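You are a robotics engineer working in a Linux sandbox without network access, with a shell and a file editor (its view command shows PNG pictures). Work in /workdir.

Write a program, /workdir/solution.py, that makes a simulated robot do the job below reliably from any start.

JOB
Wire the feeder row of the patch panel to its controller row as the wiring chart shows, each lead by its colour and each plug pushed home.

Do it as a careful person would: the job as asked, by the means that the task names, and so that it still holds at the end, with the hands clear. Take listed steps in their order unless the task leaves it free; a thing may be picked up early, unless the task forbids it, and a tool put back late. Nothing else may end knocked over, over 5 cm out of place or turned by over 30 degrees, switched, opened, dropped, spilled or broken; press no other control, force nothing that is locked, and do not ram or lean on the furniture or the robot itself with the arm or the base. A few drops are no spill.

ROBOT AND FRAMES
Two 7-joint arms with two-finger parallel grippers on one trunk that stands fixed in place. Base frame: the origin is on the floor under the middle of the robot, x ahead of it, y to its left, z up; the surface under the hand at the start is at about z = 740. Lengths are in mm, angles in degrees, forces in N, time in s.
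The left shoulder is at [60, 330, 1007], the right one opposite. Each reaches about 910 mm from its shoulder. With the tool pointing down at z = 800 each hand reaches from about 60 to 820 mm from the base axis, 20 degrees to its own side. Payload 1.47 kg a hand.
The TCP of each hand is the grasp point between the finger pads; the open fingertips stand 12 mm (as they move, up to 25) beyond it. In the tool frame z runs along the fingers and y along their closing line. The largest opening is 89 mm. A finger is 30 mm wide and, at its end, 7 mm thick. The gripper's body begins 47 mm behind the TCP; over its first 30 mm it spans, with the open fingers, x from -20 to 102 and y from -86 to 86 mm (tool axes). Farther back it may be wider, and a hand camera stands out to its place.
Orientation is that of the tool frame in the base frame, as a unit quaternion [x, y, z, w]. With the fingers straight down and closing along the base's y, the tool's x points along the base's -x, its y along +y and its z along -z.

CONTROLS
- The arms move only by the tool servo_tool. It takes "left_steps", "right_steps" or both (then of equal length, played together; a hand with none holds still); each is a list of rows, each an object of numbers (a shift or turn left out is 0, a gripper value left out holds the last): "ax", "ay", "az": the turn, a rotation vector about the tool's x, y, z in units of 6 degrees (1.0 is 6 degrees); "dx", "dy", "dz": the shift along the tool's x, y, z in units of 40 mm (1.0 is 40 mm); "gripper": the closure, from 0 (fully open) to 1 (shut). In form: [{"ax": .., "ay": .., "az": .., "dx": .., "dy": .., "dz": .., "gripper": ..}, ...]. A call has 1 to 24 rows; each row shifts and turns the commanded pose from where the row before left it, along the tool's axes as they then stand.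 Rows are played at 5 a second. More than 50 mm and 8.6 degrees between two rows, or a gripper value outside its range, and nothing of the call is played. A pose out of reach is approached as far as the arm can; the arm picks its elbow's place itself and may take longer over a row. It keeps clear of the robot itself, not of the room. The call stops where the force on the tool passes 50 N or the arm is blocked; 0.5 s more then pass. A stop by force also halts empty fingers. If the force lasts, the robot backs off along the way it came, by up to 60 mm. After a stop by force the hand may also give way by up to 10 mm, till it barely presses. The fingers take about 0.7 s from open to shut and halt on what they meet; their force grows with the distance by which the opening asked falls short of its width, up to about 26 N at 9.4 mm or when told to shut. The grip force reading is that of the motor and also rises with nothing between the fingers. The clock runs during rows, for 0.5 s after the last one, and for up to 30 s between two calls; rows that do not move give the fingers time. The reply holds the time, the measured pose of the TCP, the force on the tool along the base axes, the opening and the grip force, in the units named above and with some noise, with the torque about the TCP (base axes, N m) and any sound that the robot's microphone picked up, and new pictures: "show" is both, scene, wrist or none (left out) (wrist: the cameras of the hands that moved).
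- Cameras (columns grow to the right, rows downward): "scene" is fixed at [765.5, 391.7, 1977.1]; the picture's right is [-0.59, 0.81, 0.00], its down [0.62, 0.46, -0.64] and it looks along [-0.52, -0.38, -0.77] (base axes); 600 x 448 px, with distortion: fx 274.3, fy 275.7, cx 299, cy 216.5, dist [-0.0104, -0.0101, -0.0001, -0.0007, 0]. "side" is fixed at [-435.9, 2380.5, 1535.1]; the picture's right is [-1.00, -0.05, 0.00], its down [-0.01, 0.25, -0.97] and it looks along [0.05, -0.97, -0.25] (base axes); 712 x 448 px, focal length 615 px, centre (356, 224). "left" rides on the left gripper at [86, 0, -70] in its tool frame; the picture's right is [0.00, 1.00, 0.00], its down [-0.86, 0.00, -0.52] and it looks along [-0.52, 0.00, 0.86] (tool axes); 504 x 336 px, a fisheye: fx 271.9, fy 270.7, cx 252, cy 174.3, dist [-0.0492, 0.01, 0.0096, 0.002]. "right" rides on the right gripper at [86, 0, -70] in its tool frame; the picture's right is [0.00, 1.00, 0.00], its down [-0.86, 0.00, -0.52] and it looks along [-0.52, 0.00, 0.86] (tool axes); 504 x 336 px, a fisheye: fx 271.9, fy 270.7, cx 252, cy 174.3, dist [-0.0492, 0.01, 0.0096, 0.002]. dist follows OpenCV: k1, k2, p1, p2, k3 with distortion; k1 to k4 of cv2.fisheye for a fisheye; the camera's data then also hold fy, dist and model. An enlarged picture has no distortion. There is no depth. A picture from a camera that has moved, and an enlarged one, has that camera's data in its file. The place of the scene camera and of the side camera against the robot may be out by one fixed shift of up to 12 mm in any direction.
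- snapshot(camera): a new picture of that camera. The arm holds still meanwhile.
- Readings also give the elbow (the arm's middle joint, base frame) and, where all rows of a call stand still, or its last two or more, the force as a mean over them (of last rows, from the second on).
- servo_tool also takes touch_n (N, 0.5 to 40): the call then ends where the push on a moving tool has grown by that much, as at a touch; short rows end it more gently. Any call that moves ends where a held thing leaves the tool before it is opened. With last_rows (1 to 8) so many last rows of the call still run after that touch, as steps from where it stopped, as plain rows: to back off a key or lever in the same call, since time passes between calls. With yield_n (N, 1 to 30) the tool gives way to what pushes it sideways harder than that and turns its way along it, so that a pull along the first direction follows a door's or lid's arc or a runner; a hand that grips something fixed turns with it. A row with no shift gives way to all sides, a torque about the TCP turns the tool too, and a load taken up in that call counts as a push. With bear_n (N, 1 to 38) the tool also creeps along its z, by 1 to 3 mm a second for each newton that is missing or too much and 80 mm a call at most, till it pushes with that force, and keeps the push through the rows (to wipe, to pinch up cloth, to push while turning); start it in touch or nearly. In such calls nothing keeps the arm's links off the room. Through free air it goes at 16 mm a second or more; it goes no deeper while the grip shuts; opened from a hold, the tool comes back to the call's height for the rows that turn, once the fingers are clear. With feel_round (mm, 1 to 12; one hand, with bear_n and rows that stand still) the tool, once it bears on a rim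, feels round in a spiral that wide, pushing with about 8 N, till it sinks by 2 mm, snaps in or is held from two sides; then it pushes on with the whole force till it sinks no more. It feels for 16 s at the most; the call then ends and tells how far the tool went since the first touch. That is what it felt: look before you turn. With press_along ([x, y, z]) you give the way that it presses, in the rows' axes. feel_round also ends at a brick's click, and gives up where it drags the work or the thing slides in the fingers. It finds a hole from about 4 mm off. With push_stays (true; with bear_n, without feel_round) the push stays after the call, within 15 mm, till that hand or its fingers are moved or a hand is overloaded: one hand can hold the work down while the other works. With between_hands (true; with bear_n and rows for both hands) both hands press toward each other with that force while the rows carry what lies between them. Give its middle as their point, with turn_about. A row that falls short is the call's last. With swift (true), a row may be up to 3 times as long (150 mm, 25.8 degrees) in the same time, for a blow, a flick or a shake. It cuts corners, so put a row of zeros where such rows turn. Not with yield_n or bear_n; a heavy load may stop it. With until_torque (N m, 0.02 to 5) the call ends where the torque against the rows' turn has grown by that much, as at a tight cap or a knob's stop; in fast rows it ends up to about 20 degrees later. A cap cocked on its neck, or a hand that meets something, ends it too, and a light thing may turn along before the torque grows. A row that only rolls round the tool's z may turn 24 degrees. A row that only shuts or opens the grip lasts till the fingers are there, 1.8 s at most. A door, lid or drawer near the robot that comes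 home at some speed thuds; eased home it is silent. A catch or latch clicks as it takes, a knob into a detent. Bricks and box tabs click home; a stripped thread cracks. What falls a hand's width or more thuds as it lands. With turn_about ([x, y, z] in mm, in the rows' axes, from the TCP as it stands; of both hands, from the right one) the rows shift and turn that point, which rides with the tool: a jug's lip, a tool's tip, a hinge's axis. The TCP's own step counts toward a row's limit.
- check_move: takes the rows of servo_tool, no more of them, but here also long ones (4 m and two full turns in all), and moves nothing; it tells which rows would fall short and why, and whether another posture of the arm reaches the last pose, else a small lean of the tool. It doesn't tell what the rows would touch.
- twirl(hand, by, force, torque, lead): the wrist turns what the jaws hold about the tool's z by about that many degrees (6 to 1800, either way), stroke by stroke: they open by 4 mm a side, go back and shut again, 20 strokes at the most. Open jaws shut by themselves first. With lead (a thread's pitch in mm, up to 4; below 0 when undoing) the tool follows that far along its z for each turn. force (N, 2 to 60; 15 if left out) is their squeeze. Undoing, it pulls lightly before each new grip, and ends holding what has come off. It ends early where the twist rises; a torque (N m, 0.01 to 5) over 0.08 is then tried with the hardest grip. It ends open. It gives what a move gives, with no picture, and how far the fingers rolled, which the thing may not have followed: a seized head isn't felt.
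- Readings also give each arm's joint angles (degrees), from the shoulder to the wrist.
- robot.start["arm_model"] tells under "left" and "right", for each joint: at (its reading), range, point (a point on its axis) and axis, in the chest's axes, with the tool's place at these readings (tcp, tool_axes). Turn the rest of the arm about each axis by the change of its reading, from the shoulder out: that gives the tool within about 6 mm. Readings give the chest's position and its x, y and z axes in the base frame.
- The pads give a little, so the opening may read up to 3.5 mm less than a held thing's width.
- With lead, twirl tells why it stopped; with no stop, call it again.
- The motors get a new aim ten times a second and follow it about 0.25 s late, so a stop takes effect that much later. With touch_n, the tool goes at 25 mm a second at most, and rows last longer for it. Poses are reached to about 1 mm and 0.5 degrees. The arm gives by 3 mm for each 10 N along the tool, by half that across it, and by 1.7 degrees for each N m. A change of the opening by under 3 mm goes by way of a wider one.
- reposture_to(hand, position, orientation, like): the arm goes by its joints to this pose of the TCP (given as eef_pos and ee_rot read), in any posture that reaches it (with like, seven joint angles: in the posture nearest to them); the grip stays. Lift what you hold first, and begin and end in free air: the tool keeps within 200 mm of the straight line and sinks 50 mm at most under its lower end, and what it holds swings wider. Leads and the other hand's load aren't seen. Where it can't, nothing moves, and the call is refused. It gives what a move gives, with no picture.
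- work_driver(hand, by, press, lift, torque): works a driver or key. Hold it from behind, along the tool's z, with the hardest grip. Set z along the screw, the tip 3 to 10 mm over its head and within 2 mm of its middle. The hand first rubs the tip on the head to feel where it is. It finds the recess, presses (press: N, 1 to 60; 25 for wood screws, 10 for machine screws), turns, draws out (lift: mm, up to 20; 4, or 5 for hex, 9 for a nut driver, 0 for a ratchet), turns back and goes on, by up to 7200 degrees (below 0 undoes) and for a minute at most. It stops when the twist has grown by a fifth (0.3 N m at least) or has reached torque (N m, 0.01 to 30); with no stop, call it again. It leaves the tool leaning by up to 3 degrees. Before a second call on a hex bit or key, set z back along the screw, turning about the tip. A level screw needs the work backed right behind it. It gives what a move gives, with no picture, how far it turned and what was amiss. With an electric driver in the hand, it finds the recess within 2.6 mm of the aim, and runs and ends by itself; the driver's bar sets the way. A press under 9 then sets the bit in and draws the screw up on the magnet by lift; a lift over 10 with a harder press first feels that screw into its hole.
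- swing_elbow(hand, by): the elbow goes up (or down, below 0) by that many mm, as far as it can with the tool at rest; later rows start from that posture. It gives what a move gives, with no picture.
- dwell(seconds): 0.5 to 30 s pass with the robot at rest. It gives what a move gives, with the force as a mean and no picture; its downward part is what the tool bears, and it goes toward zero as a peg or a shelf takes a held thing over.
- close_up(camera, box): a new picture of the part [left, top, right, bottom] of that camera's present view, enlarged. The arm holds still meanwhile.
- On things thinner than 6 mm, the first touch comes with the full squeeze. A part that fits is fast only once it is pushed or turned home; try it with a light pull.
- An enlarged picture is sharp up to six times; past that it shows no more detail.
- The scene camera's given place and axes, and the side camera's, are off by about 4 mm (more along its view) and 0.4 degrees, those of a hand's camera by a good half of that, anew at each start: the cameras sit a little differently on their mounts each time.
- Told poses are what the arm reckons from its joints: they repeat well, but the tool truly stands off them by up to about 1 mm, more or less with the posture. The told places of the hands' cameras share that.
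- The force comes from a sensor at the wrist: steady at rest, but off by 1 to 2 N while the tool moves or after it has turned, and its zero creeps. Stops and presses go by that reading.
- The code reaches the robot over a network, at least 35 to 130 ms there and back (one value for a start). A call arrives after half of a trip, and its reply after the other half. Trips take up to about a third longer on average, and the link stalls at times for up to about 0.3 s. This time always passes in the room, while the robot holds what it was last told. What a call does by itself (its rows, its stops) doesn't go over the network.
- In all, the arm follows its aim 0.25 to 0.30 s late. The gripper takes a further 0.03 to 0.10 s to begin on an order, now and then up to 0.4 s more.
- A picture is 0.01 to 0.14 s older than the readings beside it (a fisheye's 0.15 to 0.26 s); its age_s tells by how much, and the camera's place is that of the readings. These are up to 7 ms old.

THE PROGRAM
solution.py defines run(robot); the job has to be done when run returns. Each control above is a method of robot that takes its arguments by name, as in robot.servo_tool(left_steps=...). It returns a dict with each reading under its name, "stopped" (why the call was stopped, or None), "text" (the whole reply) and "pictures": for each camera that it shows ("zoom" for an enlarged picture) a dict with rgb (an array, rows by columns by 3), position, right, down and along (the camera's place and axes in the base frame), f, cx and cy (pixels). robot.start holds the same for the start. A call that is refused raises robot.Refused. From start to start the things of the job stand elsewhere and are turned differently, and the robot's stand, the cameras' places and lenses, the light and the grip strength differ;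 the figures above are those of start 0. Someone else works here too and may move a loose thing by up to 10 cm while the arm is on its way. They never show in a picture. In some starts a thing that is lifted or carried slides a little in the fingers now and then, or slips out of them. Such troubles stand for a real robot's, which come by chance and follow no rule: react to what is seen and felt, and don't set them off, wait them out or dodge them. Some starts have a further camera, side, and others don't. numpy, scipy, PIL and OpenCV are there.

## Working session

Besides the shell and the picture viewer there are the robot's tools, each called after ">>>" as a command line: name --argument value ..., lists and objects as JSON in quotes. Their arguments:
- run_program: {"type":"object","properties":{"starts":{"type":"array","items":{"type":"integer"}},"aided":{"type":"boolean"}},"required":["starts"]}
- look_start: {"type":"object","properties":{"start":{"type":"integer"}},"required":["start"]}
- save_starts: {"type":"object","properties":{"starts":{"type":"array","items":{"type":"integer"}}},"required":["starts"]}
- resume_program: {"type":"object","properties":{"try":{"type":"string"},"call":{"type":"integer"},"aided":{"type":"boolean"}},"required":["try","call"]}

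Start 0 reads:
time: 0.0
left_eef_pos: [470.3, 335.4, 994.1]
left_ee_rot: [0.001, 1.0, 0.0, -0.001]
left_wrist_force: [0.0, 0.0, 0.0]
left_ft_torque: [0.0, 0.0, 0.0]
left_opening: 88.8
left_grasp_force: 0.0
left_joint angles: [-65.8, -24.5, 56.8, 124.5, 21.4, 70.8, 161.0]
left_elbow: [61.0, 225.0, 1286.0]
right_eef_pos: [380.9, -90.5, 1076.6]
right_ee_rot: [0.0, 1.0, 0.0, 0.0]
right_wrist_force: [0.0, 0.0, 0.0]
right_ft_torque: [0.0, 0.0, 0.0]
right_opening: 88.8
right_grasp_force: 0.1
right_joint angles: [45.7, -15.3, -7.7, 114.7, -2.1, 80.5, -141.3]
right_elbow: [46.0, -355.0, 1302.9]
chest position: [0.1, -0.0, 1006.9]
chest axes: [[1.0, 0.0, 0.0], [0.0, 1.0, 0.0], [0.0, 0.0, 1.0]]
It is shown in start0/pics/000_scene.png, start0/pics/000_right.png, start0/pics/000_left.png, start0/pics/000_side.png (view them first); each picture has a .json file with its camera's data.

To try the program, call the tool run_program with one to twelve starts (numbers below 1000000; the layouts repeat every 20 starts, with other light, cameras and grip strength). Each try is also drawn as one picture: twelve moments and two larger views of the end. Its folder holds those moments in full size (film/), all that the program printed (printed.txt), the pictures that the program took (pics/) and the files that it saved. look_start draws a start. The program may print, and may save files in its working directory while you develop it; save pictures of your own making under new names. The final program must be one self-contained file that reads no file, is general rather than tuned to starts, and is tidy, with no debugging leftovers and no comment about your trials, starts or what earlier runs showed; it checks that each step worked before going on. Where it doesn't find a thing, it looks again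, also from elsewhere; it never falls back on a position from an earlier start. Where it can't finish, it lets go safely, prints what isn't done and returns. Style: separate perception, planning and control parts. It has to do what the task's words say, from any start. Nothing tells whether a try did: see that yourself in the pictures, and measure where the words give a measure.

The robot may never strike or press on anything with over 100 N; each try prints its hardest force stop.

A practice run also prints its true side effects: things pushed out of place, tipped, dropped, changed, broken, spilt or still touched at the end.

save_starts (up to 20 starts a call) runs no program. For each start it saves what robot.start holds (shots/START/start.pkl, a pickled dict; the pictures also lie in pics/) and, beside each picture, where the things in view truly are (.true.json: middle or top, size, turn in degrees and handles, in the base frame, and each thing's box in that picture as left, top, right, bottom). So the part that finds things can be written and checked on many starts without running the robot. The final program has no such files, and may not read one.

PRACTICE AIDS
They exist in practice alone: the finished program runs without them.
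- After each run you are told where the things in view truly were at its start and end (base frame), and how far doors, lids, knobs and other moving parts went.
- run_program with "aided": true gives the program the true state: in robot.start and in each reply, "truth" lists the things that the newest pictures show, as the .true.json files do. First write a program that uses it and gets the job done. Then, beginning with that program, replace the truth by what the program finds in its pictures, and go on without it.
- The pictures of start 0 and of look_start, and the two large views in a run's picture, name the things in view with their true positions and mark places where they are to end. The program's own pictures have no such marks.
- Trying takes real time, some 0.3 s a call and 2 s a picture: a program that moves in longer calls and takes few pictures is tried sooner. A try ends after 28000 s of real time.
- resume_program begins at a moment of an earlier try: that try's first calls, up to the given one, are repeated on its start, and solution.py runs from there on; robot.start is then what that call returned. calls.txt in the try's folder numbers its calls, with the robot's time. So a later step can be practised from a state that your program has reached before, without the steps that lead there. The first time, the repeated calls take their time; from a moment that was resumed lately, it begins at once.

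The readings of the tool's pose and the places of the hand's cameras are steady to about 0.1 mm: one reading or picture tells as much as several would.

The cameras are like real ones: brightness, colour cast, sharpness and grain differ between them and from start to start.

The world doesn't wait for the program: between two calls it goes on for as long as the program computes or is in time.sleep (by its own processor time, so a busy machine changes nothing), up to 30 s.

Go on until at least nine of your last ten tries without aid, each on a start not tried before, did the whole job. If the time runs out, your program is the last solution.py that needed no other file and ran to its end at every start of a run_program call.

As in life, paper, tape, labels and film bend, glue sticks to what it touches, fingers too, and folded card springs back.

```bash
cd /workdir; ls -laR . | head -50; for f in start0/pics/*.json; do echo $f; cat $f; echo; done; nproc; python3 --version
```

```text
.:
total 16
drwxr-xr-x  4 agent agent 4096 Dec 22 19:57 .
drwxr-xr-x 22 root  root  4096 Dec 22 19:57 ..
drwxr-xr-x  2 agent agent 4096 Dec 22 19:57 pics
drwxr-xr-x  3 agent agent 4096 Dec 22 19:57 start0

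./pics:
total 8
drwxr-xr-x 2 agent agent 4096 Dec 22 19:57 .
drwxr-xr-x 4 agent agent 4096 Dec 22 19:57 ..

./start0:
total 12
drwxr-xr-x 3 agent agent 4096 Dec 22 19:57 .
drwxr-xr-x 4 agent agent 4096 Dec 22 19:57 ..
drwxr-xr-x 2 agent agent 4096 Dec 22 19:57 pics

./start0/pics:
total 1324
drwxr-xr-x 2 agent agent   4096 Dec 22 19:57 .
drwxr-xr-x 3 agent agent   4096 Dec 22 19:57 ..
-rw-r--r-- 1 agent agent    267 Jan  1  1970 000_left.json
-rw-r--r-- 1 agent agent 235142 Jan  1  1970 000_left.png
-rw-r--r-- 1 agent agent    266 Jan  1  1970 000_right.json
-rw-r--r-- 1 agent agent 288798 Jan  1  1970 000_right.png
-rw-r--r-- 1 agent agent    276 Jan  1  1970 000_scene.json
-rw-r--r-- 1 agent agent 383792 Jan  1  1970 000_scene.png
-rw-r--r-- 1 agent agent    199 Jan  1  1970 000_side.json
-rw-r--r-- 1 agent agent 416251 Jan  1  1970 000_side.png
start0/pics/000_left.json
{"position": [384.5, 334.7, 1065.2], "right": [0.002, 1.0, -0.0002], "down": [0.8569, -0.0016, 0.5156], "along": [0.5156, -0.0012, -0.8569], "f": 271.9, "cx": 252.0, "cy": 174.3, "fy": 270.7, "dist": [-0.0492, 0.01, 0.0096, 0.002], "model": "fisheye", "age_s": 0.226}
start0/pics/000_right.json
{"position": [294.3, -90.8, 1147.4], "right": [0.0007, 1.0, -0.0003], "down": [0.856, -0.0004, 0.5171], "along": [0.5171, -0.0007, -0.856], "f": 271.9, "cx": 252.0, "cy": 174.3, "fy": 270.7, "dist": [-0.0492, 0.01, 0.0096, 0.002], "model": "fisheye", "age_s": 0.195}
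start0/pics/000_scene.json
{"position": [765.5, 391.7, 1977.1], "right": [-0.5933, 0.805, 0.0], "down": [0.6181, 0.4556, -0.6406], "along": [-0.5157, -0.3801, -0.7679], "f": 274.3, "cx": 299.0, "cy": 216.5, "fy": 275.7, "dist": [-0.0104, -0.0101, -0.0001, -0.0007, 0], "model": "radial", "age_s": 0.047}
start0/pics/000_side.json
{"position": [-435.9, 2380.5, 1535.1], "right": [-0.9987, -0.0517, 0.0], "down": [-0.0128, 0.2479, -0.9687], "along": [0.0501, -0.9674, -0.2482], "f": 615.4, "cx": 356.0, "cy": 224.0, "age_s": 0.018}
2
Python 3.13.15
```

View /workdir/start0/pics/000_scene.png

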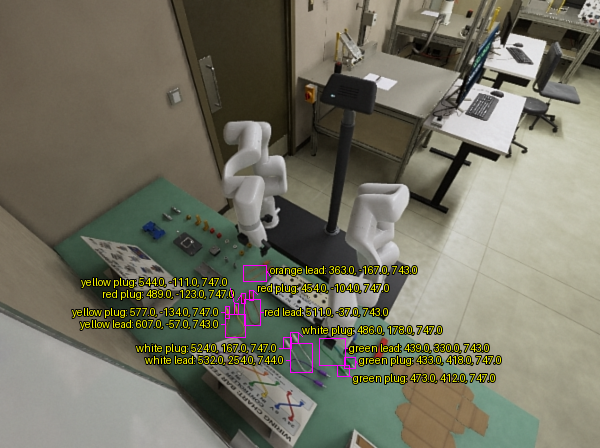

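View /workdir/start0/pics/000_right.png

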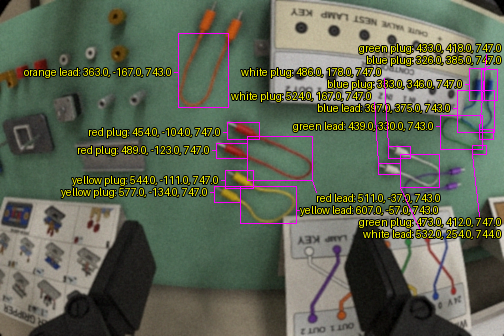

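View /workdir/start0/pics/000_left.png

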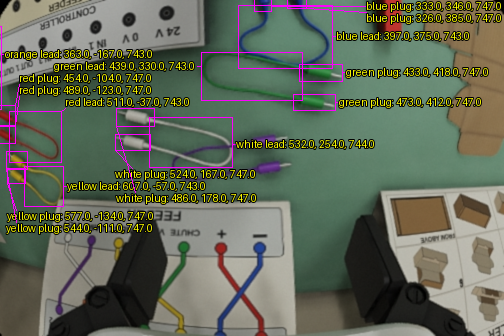

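View /workdir/start0/pics/000_side.png

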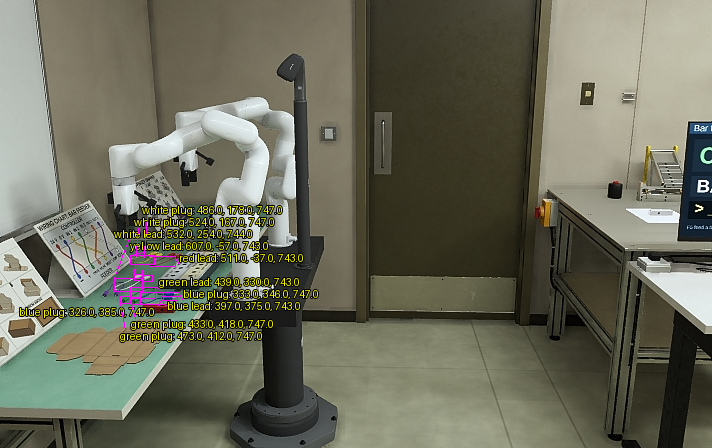

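>>> save_starts --starts '[0,1,2,3,4,5,6,7,8,9,10,11,12,13,14,15,16,17,18,19]'

```text
shots/0: start.pkl, pics/000_scene.true.json, pics/000_right.true.json, pics/000_left.true.json, pics/000_side.true.json
shots/1: start.pkl, pics/000_scene.true.json, pics/000_right.true.json, pics/000_left.true.json, pics/000_side.true.json
shots/2: start.pkl, pics/000_scene.true.json, pics/000_right.true.json, pics/000_left.true.json, pics/000_side.true.json
shots/3: start.pkl, pics/000_scene.true.json, pics/000_right.true.json, pics/000_left.true.json, pics/000_side.true.json
shots/4: start.pkl, pics/000_scene.true.json, pics/000_right.true.json, pics/000_left.true.json, pics/000_side.true.json
shots/5: start.pkl, pics/000_scene.true.json, pics/000_right.true.json, pics/000_left.true.json, pics/000_side.true.json
shots/6: start.pkl, pics/000_scene.true.json, pics/000_right.true.json, pics/000_left.true.json, pics/000_side.true.json
shots/7: start.pkl, pics/000_scene.true.json, pics/000_right.true.json, pics/000_left.true.json, pics/000_side.true.json
shots/8: start.pkl, pics/000_scene.true.json, pics/000_right.true.json, pics/000_left.true.json, pics/000_side.true.json
shots/9: start.pkl, pics/000_scene.true.json, pics/000_right.true.json, pics/000_left.true.json, pics/000_side.true.json
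shots/10: start.pkl, pics/000_scene.true.json, pics/000_right.true.json, pics/000_left.true.json, pics/000_side.true.json
shots/11: start.pkl, pics/000_scene.true.json, pics/000_right.true.json, pics/000_left.true.json, pics/000_side.true.json
shots/12: start.pkl, pics/000_scene.true.json, pics/000_right.true.json, pics/000_left.true.json, pics/000_side.true.json
shots/13: start.pkl, pics/000_scene.true.json, pics/000_right.true.json, pics/000_left.true.json, pics/000_side.true.json
shots/14: start.pkl, pics/000_scene.true.json, pics/000_right.true.json, pics/000_left.true.json, pics/000_side.true.json
shots/15: start.pkl, pics/000_scene.true.json, pics/000_right.true.json, pics/000_left.true.json, pics/000_side.true.json
shots/16: start.pkl, pics/000_scene.true.json, pics/000_right.true.json, pics/000_left.true.json, pics/000_side.true.json
shots/17: start.pkl, pics/000_scene.true.json, pics/000_right.true.json, pics/000_left.true.json, pics/000_side.true.json
shots/18: start.pkl, pics/000_scene.true.json, pics/000_right.true.json, pics/000_left.true.json, pics/000_side.true.json
shots/19: start.pkl, pics/000_scene.true.json, pics/000_right.true.json, pics/000_left.true.json, pics/000_side.true.json
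```

```bash
cd /workdir; ls -R shots/0 shots/1; for f in shots/0/pics/*.true.json; do echo $f; cat $f; echo; done; python3 -c "
import pickle
d=pickle.load(open('shots/0/start.pkl','rb'))
for k,v in d.items():
    if k=='pictures':
        for c,p in v.items(): print(c,{a:(b.shape if a=='rgb' else b) for a,b in p.items()})
    else: print(k,repr(v))
"; pip list 2>/dev/null; free -g
```

```text
shots/0:
pics
start.pkl

shots/0/pics:
000_left.json
000_left.png
000_left.true.json
000_right.json
000_right.png
000_right.true.json
000_scene.json
000_scene.png
000_scene.true.json
000_side.json
000_side.png
000_side.true.json

shots/1:
pics
start.pkl

shots/1/pics:
000_left.json
000_left.png
000_left.true.json
000_right.json
000_right.png
000_right.true.json
000_scene.json
000_scene.png
000_scene.true.json
000_side.json
000_side.png
000_side.true.json
shots/0/pics/000_left.true.json
{"time_s": 0.0, "things": [{"name": "red lead", "centre": [511.0, -37.0, 743.0], "corners": [[465.0, -82.0, 747.0], [501.0, -101.0, 747.0], [547.0, -4.0, 742.0], [522.0, 13.0, 742.0]], "top_z": 747.0, "box": [9, 111, 61, 162]}, {"name": "red plug", "centre": [489.0, -123.0, 747.0], "size": [14.0, 14.0, 54.0], "yaw": 153.0, "tilt": 90, "foot_top_z": [740.0, 754.0], "box": [-6, 125, 15, 143]}, {"name": "red plug", "centre": [454.0, -104.0, 747.0], "size": [14.0, 14.0, 54.0], "yaw": 153.0, "tilt": 90, "foot_top_z": [740.0, 754.0], "box": [-7, 105, 15, 126]}, {"name": "blue lead", "centre": [397.0, 375.0, 743.0], "corners": [[351.0, 390.0, 747.0], [398.0, 321.0, 742.0], [427.0, 385.0, 742.0], [400.0, 426.0, 742.0]], "top_z": 747.0, "box": [238, 5, 332, 68]}, {"name": "blue plug", "centre": [333.0, 346.0, 747.0], "size": [14.0, 14.0, 54.0], "yaw": 100.0, "tilt": 90, "foot_top_z": [740.0, 754.0], "box":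 [254, -32, 271, 11]}, {"name": "blue plug", "centre": [326.0, 385.0, 747.0], "size": [14.0, 14.0, 54.0], "yaw": 100.0, "tilt": 90, "foot_top_z": [740.0, 754.0], "box": [287, -36, 306, 8]}, {"name": "yellow lead", "centre": [607.0, -57.0, 743.0], "corners": [[559.0, -91.0, 747.0], [591.0, -114.0, 747.0], [647.0, -51.0, 743.0], [597.0, -12.0, 742.0]], "top_z": 747.0, "box": [24, 166, 63, 206]}, {"name": "yellow plug", "centre": [577.0, -134.0, 747.0], "size": [14.0, 14.0, 54.0], "yaw": 145.0, "tilt": 90, "foot_top_z": [740.0, 754.0], "box": [7, 168, 25, 183]}, {"name": "yellow plug", "centre": [544.0, -111.0, 747.0], "size": [14.0, 14.0, 54.0], "yaw": 145.0, "tilt": 90, "foot_top_z": [740.0, 754.0], "box": [6, 151, 27, 169]}, {"name": "green lead", "centre": [439.0, 330.0, 743.0], "corners": [[418.0, 283.0, 742.0], [444.0, 280.0, 742.0], [469.0, 387.0, 747.0], [429.0, 394.0, 747.0]], "top_z": 747.0, "box": [201, 52, 302, 100]}, {"name": "green plug", "centre": [433.0, 418.0, 747.0], "size": [14.0, 14.0, 54.0], "yaw": -9.0, "tilt": 90, "foot_top_z": [740.0, 754.0], "box": [299, 64, 342, 81]}, {"name": "green plug", "centre": [473.0, 412.0, 747.0], "size": [14.0, 14.0, 54.0], "yaw": -9.0, "tilt": 90, "foot_top_z": [740.0, 754.0], "box": [293, 94, 335, 110]}, {"name": "white lead", "centre": [532.0, 254.0, 744.0], "corners": [[494.0, 202.0, 747.0], [531.0, 190.0, 747.0], [563.0, 294.0, 745.0], [535.0, 304.0, 742.0]], "top_z": 747.0, "box": [149, 117, 232, 167]}, {"name": "white plug", "centre": [524.0, 167.0, 747.0], "size": [14.0, 14.0, 54.0], "yaw": 163.0, "tilt": 90, "foot_top_z": [739.0, 755.0], "box": [115, 134, 150, 150]}, {"name": "white plug", "centre": [486.0, 178.0, 747.0], "size": [14.0, 14.0, 54.0], "yaw": 162.0, "tilt": 90, "foot_top_z": [739.0, 755.0], "box": [116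, 108, 154, 126]}, {"name": "orange lead", "centre": [363.0, -167.0, 743.0], "corners": [[300.0, -161.0, 747.0], [403.0, -198.0, 742.0], [412.0, -172.0, 742.0], [316.0, -124.0, 747.0]], "top_z": 747.0, "box": [-46, 26, 1, 109]}]}
shots/0/pics/000_right.true.json
{"time_s": 0.0, "things": [{"name": "red lead", "centre": [511.0, -37.0, 743.0], "corners": [[465.0, -82.0, 747.0], [501.0, -101.0, 747.0], [547.0, -4.0, 742.0], [522.0, 13.0, 742.0]], "top_z": 747.0, "box": [247, 136, 312, 180]}, {"name": "red plug", "centre": [489.0, -123.0, 747.0], "size": [14.0, 14.0, 54.0], "yaw": 153.0, "tilt": 90, "foot_top_z": [740.0, 754.0], "box": [216, 143, 247, 158]}, {"name": "red plug", "centre": [454.0, -104.0, 747.0], "size": [14.0, 14.0, 54.0], "yaw": 153.0, "tilt": 90, "foot_top_z": [740.0, 754.0], "box": [227, 122, 259, 139]}, {"name": "blue lead", "centre": [397.0, 375.0, 743.0], "corners": [[351.0, 390.0, 747.0], [398.0, 321.0, 742.0], [427.0, 385.0, 742.0], [400.0, 426.0, 742.0]], "top_z": 747.0, "box": [457, 90, 494, 132]}, {"name": "blue plug", "centre": [333.0, 346.0, 747.0], "size": [14.0, 14.0, 54.0], "yaw": 100.0, "tilt": 90, "foot_top_z": [740.0, 754.0], "box": [469, 68, 484, 100]}, {"name": "blue plug", "centre": [326.0, 385.0, 747.0], "size": [14.0, 14.0, 54.0], "yaw": 100.0, "tilt": 90, "foot_top_z": [740.0, 754.0], "box": [481, 69, 497, 100]}, {"name": "yellow lead", "centre": [607.0, -57.0, 743.0], "corners": [[559.0, -91.0, 747.0], [591.0, -114.0, 747.0], [647.0, -51.0, 743.0], [597.0, -12.0, 742.0]], "top_z": 747.0, "box": [240, 186, 296, 223]}, {"name": "yellow plug", "centre": [577.0, -134.0, 747.0], "size": [14.0, 14.0, 54.0], "yaw": 145.0, "tilt": 90, "foot_top_z": [740.0, 754.0], "box": [214, 186, 240, 202]}, {"name": "yellow plug", "centre": [544.0, -111.0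, 747.0], "size": [14.0, 14.0, 54.0], "yaw": 145.0, "tilt": 90, "foot_top_z": [740.0, 754.0], "box": [225, 170, 253, 188]}, {"name": "green lead", "centre": [439.0, 330.0, 743.0], "corners": [[418.0, 283.0, 742.0], [444.0, 280.0, 742.0], [469.0, 387.0, 747.0], [429.0, 394.0, 747.0]], "top_z": 747.0, "box": [440, 115, 482, 149]}, {"name": "green plug", "centre": [433.0, 418.0, 747.0], "size": [14.0, 14.0, 54.0], "yaw": -9.0, "tilt": 90, "foot_top_z": [740.0, 754.0], "box": [479, 129, 493, 139]}, {"name": "green plug", "centre": [473.0, 412.0, 747.0], "size": [14.0, 14.0, 54.0], "yaw": -9.0, "tilt": 90, "foot_top_z": [740.0, 754.0], "box": [472, 145, 486, 154]}, {"name": "white lead", "centre": [532.0, 254.0, 744.0], "corners": [[494.0, 202.0, 747.0], [531.0, 190.0, 747.0], [563.0, 294.0, 745.0], [535.0, 304.0, 742.0]], "top_z": 747.0, "box": [400, 154, 439, 187]}, {"name": "white plug", "centre": [524.0, 167.0, 747.0], "size": [14.0, 14.0, 54.0], "yaw": 163.0, "tilt": 90, "foot_top_z": [739.0, 755.0], "box": [378, 163, 400, 174]}, {"name": "white plug", "centre": [486.0, 178.0, 747.0], "size": [14.0, 14.0, 54.0], "yaw": 162.0, "tilt": 90, "foot_top_z": [739.0, 755.0], "box": [388, 146, 410, 158]}, {"name": "orange lead", "centre": [363.0, -167.0, 743.0], "corners": [[300.0, -161.0, 747.0], [403.0, -198.0, 742.0], [412.0, -172.0, 742.0], [316.0, -124.0, 747.0]], "top_z": 747.0, "box": [178, 33, 228, 107]}]}
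shots/0/pics/000_scene.true.json
{"time_s": 0.0, "things": [{"name": "red lead", "centre": [511.0, -37.0, 743.0], "corners": [[465.0, -82.0, 747.0], [501.0, -101.0, 747.0], [547.0, -4.0, 742.0], [522.0, 13.0, 742.0]], "top_z": 747.0, "box": [244, 299, 260, 325]}, {"name": "red plug", "centre": [489.0, -123.0, 747.0], "size": [14.0, 14.0, 54.0], "yaw": 153.0, "tilt": 90, "foot_top_z": [740.0, 754.0], "box": [241, 293, 245, 303]}, {"name": "red plug", "centre": [454.0, -104.0, 747.0], "size": [14.0, 14.0, 54.0], "yaw": 153.0, "tilt": 90, "foot_top_z": [740.0, 754.0], "box": [249, 290, 253, 300]}, {"name": "blue lead", "centre": [397.0, 375.0, 743.0], "corners": [[351.0, 390.0, 747.0], [398.0, 321.0, 742.0], [427.0, 385.0, 742.0], [400.0, 426.0, 742.0]], "top_z": 747.0}, {"name": "blue plug", "centre": [333.0, 346.0, 747.0], "size": [14.0, 14.0, 54.0], "yaw": 100.0, "tilt": 90, "foot_top_z": [740.0, 754.0]}, {"name": "blue plug", "centre": [326.0, 385.0, 747.0], "size": [14.0, 14.0, 54.0], "yaw": 100.0, "tilt": 90, "foot_top_z": [740.0, 754.0]}, {"name": "yellow lead", "centre": [607.0, -57.0, 743.0], "corners": [[559.0, -91.0, 747.0], [591.0, -114.0, 747.0], [647.0, -51.0, 743.0], [597.0, -12.0, 742.0]], "top_z": 747.0, "box": [225, 314, 245, 337]}, {"name": "yellow plug", "centre": [577.0, -134.0, 747.0], "size": [14.0, 14.0, 54.0], "yaw": 145.0, "tilt": 90, "foot_top_z": [740.0, 754.0], "box": [225, 306, 229, 318]}, {"name": "yellow plug", "centre": [544.0, -111.0, 747.0], "size": [14.0, 14.0, 54.0], "yaw": 145.0, "tilt": 90, "foot_top_z": [740.0, 754.0], "box": [234, 303, 238, 314]}, {"name": "green lead", "centre": [439.0, 330.0, 743.0], "corners": [[418.0, 283.0, 742.0], [444.0, 280.0, 742.0], [469.0, 387.0, 747.0], [429.0, 394.0, 747.0]], "top_z": 747.0, "box": [319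, 338, 345, 365]}, {"name": "green plug", "centre": [433.0, 418.0, 747.0], "size": [14.0, 14.0, 54.0], "yaw": -9.0, "tilt": 90, "foot_top_z": [740.0, 754.0], "box": [344, 357, 355, 368]}, {"name": "green plug", "centre": [473.0, 412.0, 747.0], "size": [14.0, 14.0, 54.0], "yaw": -9.0, "tilt": 90, "foot_top_z": [740.0, 754.0], "box": [337, 365, 349, 376]}, {"name": "white lead", "centre": [532.0, 254.0, 744.0], "corners": [[494.0, 202.0, 747.0], [531.0, 190.0, 747.0], [563.0, 294.0, 745.0], [535.0, 304.0, 742.0]], "top_z": 747.0, "box": [290, 343, 312, 372]}, {"name": "white plug", "centre": [524.0, 167.0, 747.0], "size": [14.0, 14.0, 54.0], "yaw": 163.0, "tilt": 90, "foot_top_z": [739.0, 755.0], "box": [283, 337, 291, 348]}, {"name": "white plug", "centre": [486.0, 178.0, 747.0], "size": [14.0, 14.0, 54.0], "yaw": 162.0, "tilt": 90, "foot_top_z": [739.0, 755.0], "box": [290, 332, 298, 343]}, {"name": "orange lead", "centre": [363.0, -167.0, 743.0], "corners": [[300.0, -161.0, 747.0], [403.0, -198.0, 742.0], [412.0, -172.0, 742.0], [316.0, -124.0, 747.0]], "top_z": 747.0, "box": [243, 265, 266, 281]}]}
shots/0/pics/000_side.true.json
{"time_s": 0.0, "things": [{"name": "red lead", "centre": [511.0, -37.0, 743.0], "corners": [[465.0, -82.0, 747.0], [501.0, -101.0, 747.0], [547.0, -4.0, 742.0], [522.0, 13.0, 742.0]], "top_z": 747.0, "box": [149, 256, 175, 266]}, {"name": "red plug", "centre": [489.0, -123.0, 747.0], "size": [14.0, 14.0, 54.0], "yaw": 153.0, "tilt": 90, "foot_top_z": [740.0, 754.0]}, {"name": "red plug", "centre": [454.0, -104.0, 747.0], "size": [14.0, 14.0, 54.0], "yaw": 153.0, "tilt": 90, "foot_top_z": [740.0, 754.0]}, {"name": "blue lead", "centre": [397.0, 375.0, 743.0], "corners": [[351.0, 390.0, 747.0], [398.0, 321.0, 742.0], [427.0, 385.0, 742.0], [400.0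, 426.0, 742.0]], "top_z": 747.0, "box": [140, 292, 163, 304]}, {"name": "blue plug", "centre": [333.0, 346.0, 747.0], "size": [14.0, 14.0, 54.0], "yaw": 100.0, "tilt": 90, "foot_top_z": [740.0, 754.0], "box": [163, 292, 179, 296]}, {"name": "blue plug", "centre": [326.0, 385.0, 747.0], "size": [14.0, 14.0, 54.0], "yaw": 100.0, "tilt": 90, "foot_top_z": [740.0, 754.0], "box": [161, 296, 177, 300]}, {"name": "yellow lead", "centre": [607.0, -57.0, 743.0], "corners": [[559.0, -91.0, 747.0], [591.0, -114.0, 747.0], [647.0, -51.0, 743.0], [597.0, -12.0, 742.0]], "top_z": 747.0, "box": [130, 255, 154, 264]}, {"name": "yellow plug", "centre": [577.0, -134.0, 747.0], "size": [14.0, 14.0, 54.0], "yaw": 145.0, "tilt": 90, "foot_top_z": [740.0, 754.0]}, {"name": "yellow plug", "centre": [544.0, -111.0, 747.0], "size": [14.0, 14.0, 54.0], "yaw": 145.0, "tilt": 90, "foot_top_z": [740.0, 754.0]}, {"name": "green lead", "centre": [439.0, 330.0, 743.0], "corners": [[418.0, 283.0, 742.0], [444.0, 280.0, 742.0], [469.0, 387.0, 747.0], [429.0, 394.0, 747.0]], "top_z": 747.0, "box": [130, 287, 155, 298]}, {"name": "green plug", "centre": [433.0, 418.0, 747.0], "size": [14.0, 14.0, 54.0], "yaw": -9.0, "tilt": 90, "foot_top_z": [740.0, 754.0], "box": [131, 297, 140, 304]}, {"name": "green plug", "centre": [473.0, 412.0, 747.0], "size": [14.0, 14.0, 54.0], "yaw": -9.0, "tilt": 90, "foot_top_z": [740.0, 754.0], "box": [120, 296, 130, 303]}, {"name": "white lead", "centre": [532.0, 254.0, 744.0], "corners": [[494.0, 202.0, 747.0], [531.0, 190.0, 747.0], [563.0, 294.0, 745.0], [535.0, 304.0, 742.0]], "top_z": 747.0, "box": [114, 278, 142, 291]}, {"name": "white plug", "centre": [524.0, 167.0, 747.0], "size": [14.0, 14.0, 54.0], "yaw": 163.0, "tilt": 90, "foot_top_z": [739.0, 755.0], "box": [134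, 274, 143, 280]}, {"name": "white plug", "centre": [486.0, 178.0, 747.0], "size": [14.0, 14.0, 54.0], "yaw": 162.0, "tilt": 90, "foot_top_z": [739.0, 755.0], "box": [142, 275, 152, 281]}, {"name": "orange lead", "centre": [363.0, -167.0, 743.0], "corners": [[300.0, -161.0, 747.0], [403.0, -198.0, 742.0], [412.0, -172.0, 742.0], [316.0, -124.0, 747.0]], "top_z": 747.0}]}
stopped None
text 'time: 0.0\nleft_eef_pos: [470.3, 335.4, 994.1]\nleft_ee_rot: [0.001, 1.0, 0.0, -0.001]\nleft_wrist_force: [0.0, 0.0, 0.0]\nleft_ft_torque: [0.0, 0.0, 0.0]\nleft_opening: 88.8\nleft_grasp_force: 0.0\nleft_joint angles: [-65.8, -24.5, 56.8, 124.5, 21.4, 70.8, 161.0]\nleft_elbow: [61.0, 225.0, 1286.0]\nright_eef_pos: [380.9, -90.5, 1076.6]\nright_ee_rot: [0.0, 1.0, 0.0, 0.0]\nright_wrist_force: [0.0, 0.0, 0.0]\nright_ft_torque: [0.0, 0.0, 0.0]\nright_opening: 88.8\nright_grasp_force: 0.1\nright_joint angles: [45.7, -15.3, -7.7, 114.7, -2.1, 80.5, -141.3]\nright_elbow: [46.0, -355.0, 1302.9]\nchest position: [0.1, -0.0, 1006.9]\nchest axes: [[1.0, 0.0, 0.0], [0.0, 1.0, 0.0], [0.0, 0.0, 1.0]]'
time 0.0
left_eef_pos [470.3, 335.4, 994.1]
left_ee_rot [0.001, 1.0, 0.0, -0.001]
left_wrist_force [0.0, 0.0, 0.0]
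left_ft_torque [0.0, 0.0, 0.0]
left_opening 88.8
left_grasp_force 0.0
left_joint angles [-65.8, -24.5, 56.8, 124.5, 21.4, 70.8, 161.0]
left_elbow [61.0, 225.0, 1286.0]
right_eef_pos [380.9, -90.5, 1076.6]
right_ee_rot [0.0, 1.0, 0.0, 0.0]
right_wrist_force [0.0, 0.0, 0.0]
right_ft_torque [0.0, 0.0, 0.0]
right_opening 88.8
right_grasp_force 0.1
right_joint angles [45.7, -15.3, -7.7, 114.7, -2.1, 80.5, -141.3]
right_elbow [46.0, -355.0, 1302.9]
chest position [0.1, -0.0, 1006.9]
chest axes [[1.0, 0.0, 0.0], [0.0, 1.0, 0.0], [0.0, 0.0, 1.0]]
scene {'position': array([ 765.5,  391.7, 1977.1]), 'right': array([-0.5933,  0.805 ,  0.    ]), 'down': array([ 0.6181,  0.4556, -0.6406]), 'along': array([-0.5157, -0.3801, -0.7679]), 'f': 274.3, 'cx': 299.0, 'cy': 216.5, 'fy': 275.7, 'dist': array([-0.0104, -0.0101, -0.0001, -0.0007,  0.    ]), 'model': 'radial', 'age_s': 0.047, 'rgb': (448, 600, 3)}
right {'position': array([ 294.3,  -90.8, 1147.4]), 'right': array([ 7.e-04,  1.e+00, -3.e-04]), 'down': array([ 8.560e-01, -4.000e-04,  5.171e-01]), 'along': array([ 5.171e-01, -7.000e-04, -8.560e-01]), 'f': 271.9, 'cx': 252.0, 'cy': 174.3, 'fy': 270.7, 'dist': array([-0.0492,  0.01  ,  0.0096,  0.002 ]), 'model': 'fisheye', 'age_s': 0.195, 'rgb': (336, 504, 3)}
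left {'position': array([ 384.5,  334.7, 1065.2]), 'right': array([ 2.e-03,  1.e+00, -2.e-04]), 'down': array([ 0.8569, -0.0016,  0.5156]), 'along': array([ 0.5156, -0.0012, -0.8569]), 'f': 271.9, 'cx': 252.0, 'cy': 174.3, 'fy': 270.7, 'dist': array([-0.0492,  0.01  ,  0.0096,  0.002 ]), 'model': 'fisheye', 'age_s': 0.226, 'rgb': (336, 504, 3)}
side {'position': array([-435.9, 2380.5, 1535.1]), 'right': array([-0.9987, -0.0517,  0.    ]), 'down': array([-0.0128,  0.2479, -0.9687]), 'along': array([ 0.0501, -0.9674, -0.2482]), 'f': 615.4, 'cx': 356.0, 'cy': 224.0, 'age_s': 0.018, 'rgb': (448, 712, 3)}
arm_model {'left': {'at': [-65.78, -24.45, 56.82, 124.51, 21.45, 70.85, 161.05], 'range': [[-175.0, 175.0], [-116.0, 118.0], [-175.0, 175.0], [-3.0, 181.0], [-175.0, 175.0], [-95.0, 178.0], [-175.0, 175.0]], 'point': [[60.0, 330.0, 0.0], [60.0, 330.0, 0.0], [10.3, 219.4, 266.7], [61.1, 225.2, 278.6], [398.7, 310.6, 234.0], [398.7, 310.6, 234.0], [470.5, 335.2, 136.9]], 'axis': [[0.0, 0.0, -1.0], [-0.912, 0.4102, 0.0], [0.1698, 0.3775, -0.9103], [-0.1867, 0.9193, 0.3464], [-0.8936, -0.3054, 0.3291], [-0.323, 0.9464, 0.0012], [0.0014, -0.0008, 1.0]], 'slides': [False, False, False, False, False, False, False], 'tcp': [470.3, 335.4, -12.9], 'tool_axes': [[-1.0, 0.0019, 0.0014], [0.0019, 1.0, 0.0008], [-0.0014, 0.0008, -1.0]]}, 'right': {'at': [45.74, -15.34, -7.73, 114.7, -2.06, 80.48, -141.33], 'range': [[-175.0, 175.0], [-116.0, 118.0], [-175.0, 175.0], [-3.0, 181.0], [-175.0, 175.0], [-95.0, 178.0], [-175.0, 175.0]], 'point': [[60.0, -330.0, 0.0], [60.0, -330.0, 0.0], [5.9, -385.5, 282.6], [46.0, -354.5, 296.3], [321.6, -137.9, 316.3], [321.6, -137.9, 316.3], [381.0, -90.4, 219.3]], 'axis': [[0.0, 0.0, 1.0], [-0.7162, 0.6979, 0.0], [-0.1846, -0.1895, 0.9644], [-0.6191, 0.7845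, 0.0356], [0.7706, 0.6157, -0.1648], [-0.6242, 0.7813, 0.0002], [0.0003, 0.0005, -1.0]], 'slides': [False, False, False, False, False, False, False], 'tcp': [381.1, -90.3, 69.5], 'tool_axes': [[-1.0, 0.0008, -0.0003], [0.0008, 1.0, 0.0005], [0.0003, 0.0005, -1.0]]}}
               total        used        free      shared  buff/cache   available
Mem:               3           0           3           0           0           3
Swap:              0           0           0
```

```bash
cd /workdir; mkdir -p v; cat > mont.py <<'E'
import cv2,numpy as np,sys
def mont(files,cols,scale=1,out='v/m.png',labels=None):
    ims=[cv2.imread(f) if isinstance(f,str) else f for f in files]
    ims=[cv2.resize(i,None,fx=scale,fy=scale,interpolation=cv2.INTER_CUBIC if scale>1 else cv2.INTER_AREA) for i in ims]
    h=max(i.shape[0] for i in ims); w=max(i.shape[1] for i in ims)
    rows=(len(ims)+cols-1)//cols
    M=np.zeros((rows*h,cols*w,3),np.uint8)
    for k,i in enumerate(ims):
        if labels: cv2.putText(i,str(labels[k]),(4,16),cv2.FONT_HERSHEY_SIMPLEX,0.55,(0,255,255),2)
        M[k//cols*h:k//cols*h+i.shape[0],k%cols*w:k%cols*w+i.shape[1]]=i
    cv2.imwrite(out,M)
if __name__=='__main__':
    mont(sys.argv[4:],int(sys.argv[2]),float(sys.argv[3]),sys.argv[1],labels=[f.split('/')[-1][:-4] for f in sys.argv[4:]])
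E
python3 -c "
from mont import *
mont([f'shots/{s}/pics/000_{c}.png' for s in range(4) for c in ('scene','right','left')],3,1,'v/a.png')
mont([f'shots/{s}/pics/000_{c}.png' for s in range(4,8) for c in ('scene','right','left')],3,1,'v/b.png')
mont([f'shots/0/pics/000_{c}.png' for c in ('right','left')],2,2,'v/c.png')
"
```

```text
(no output)
```

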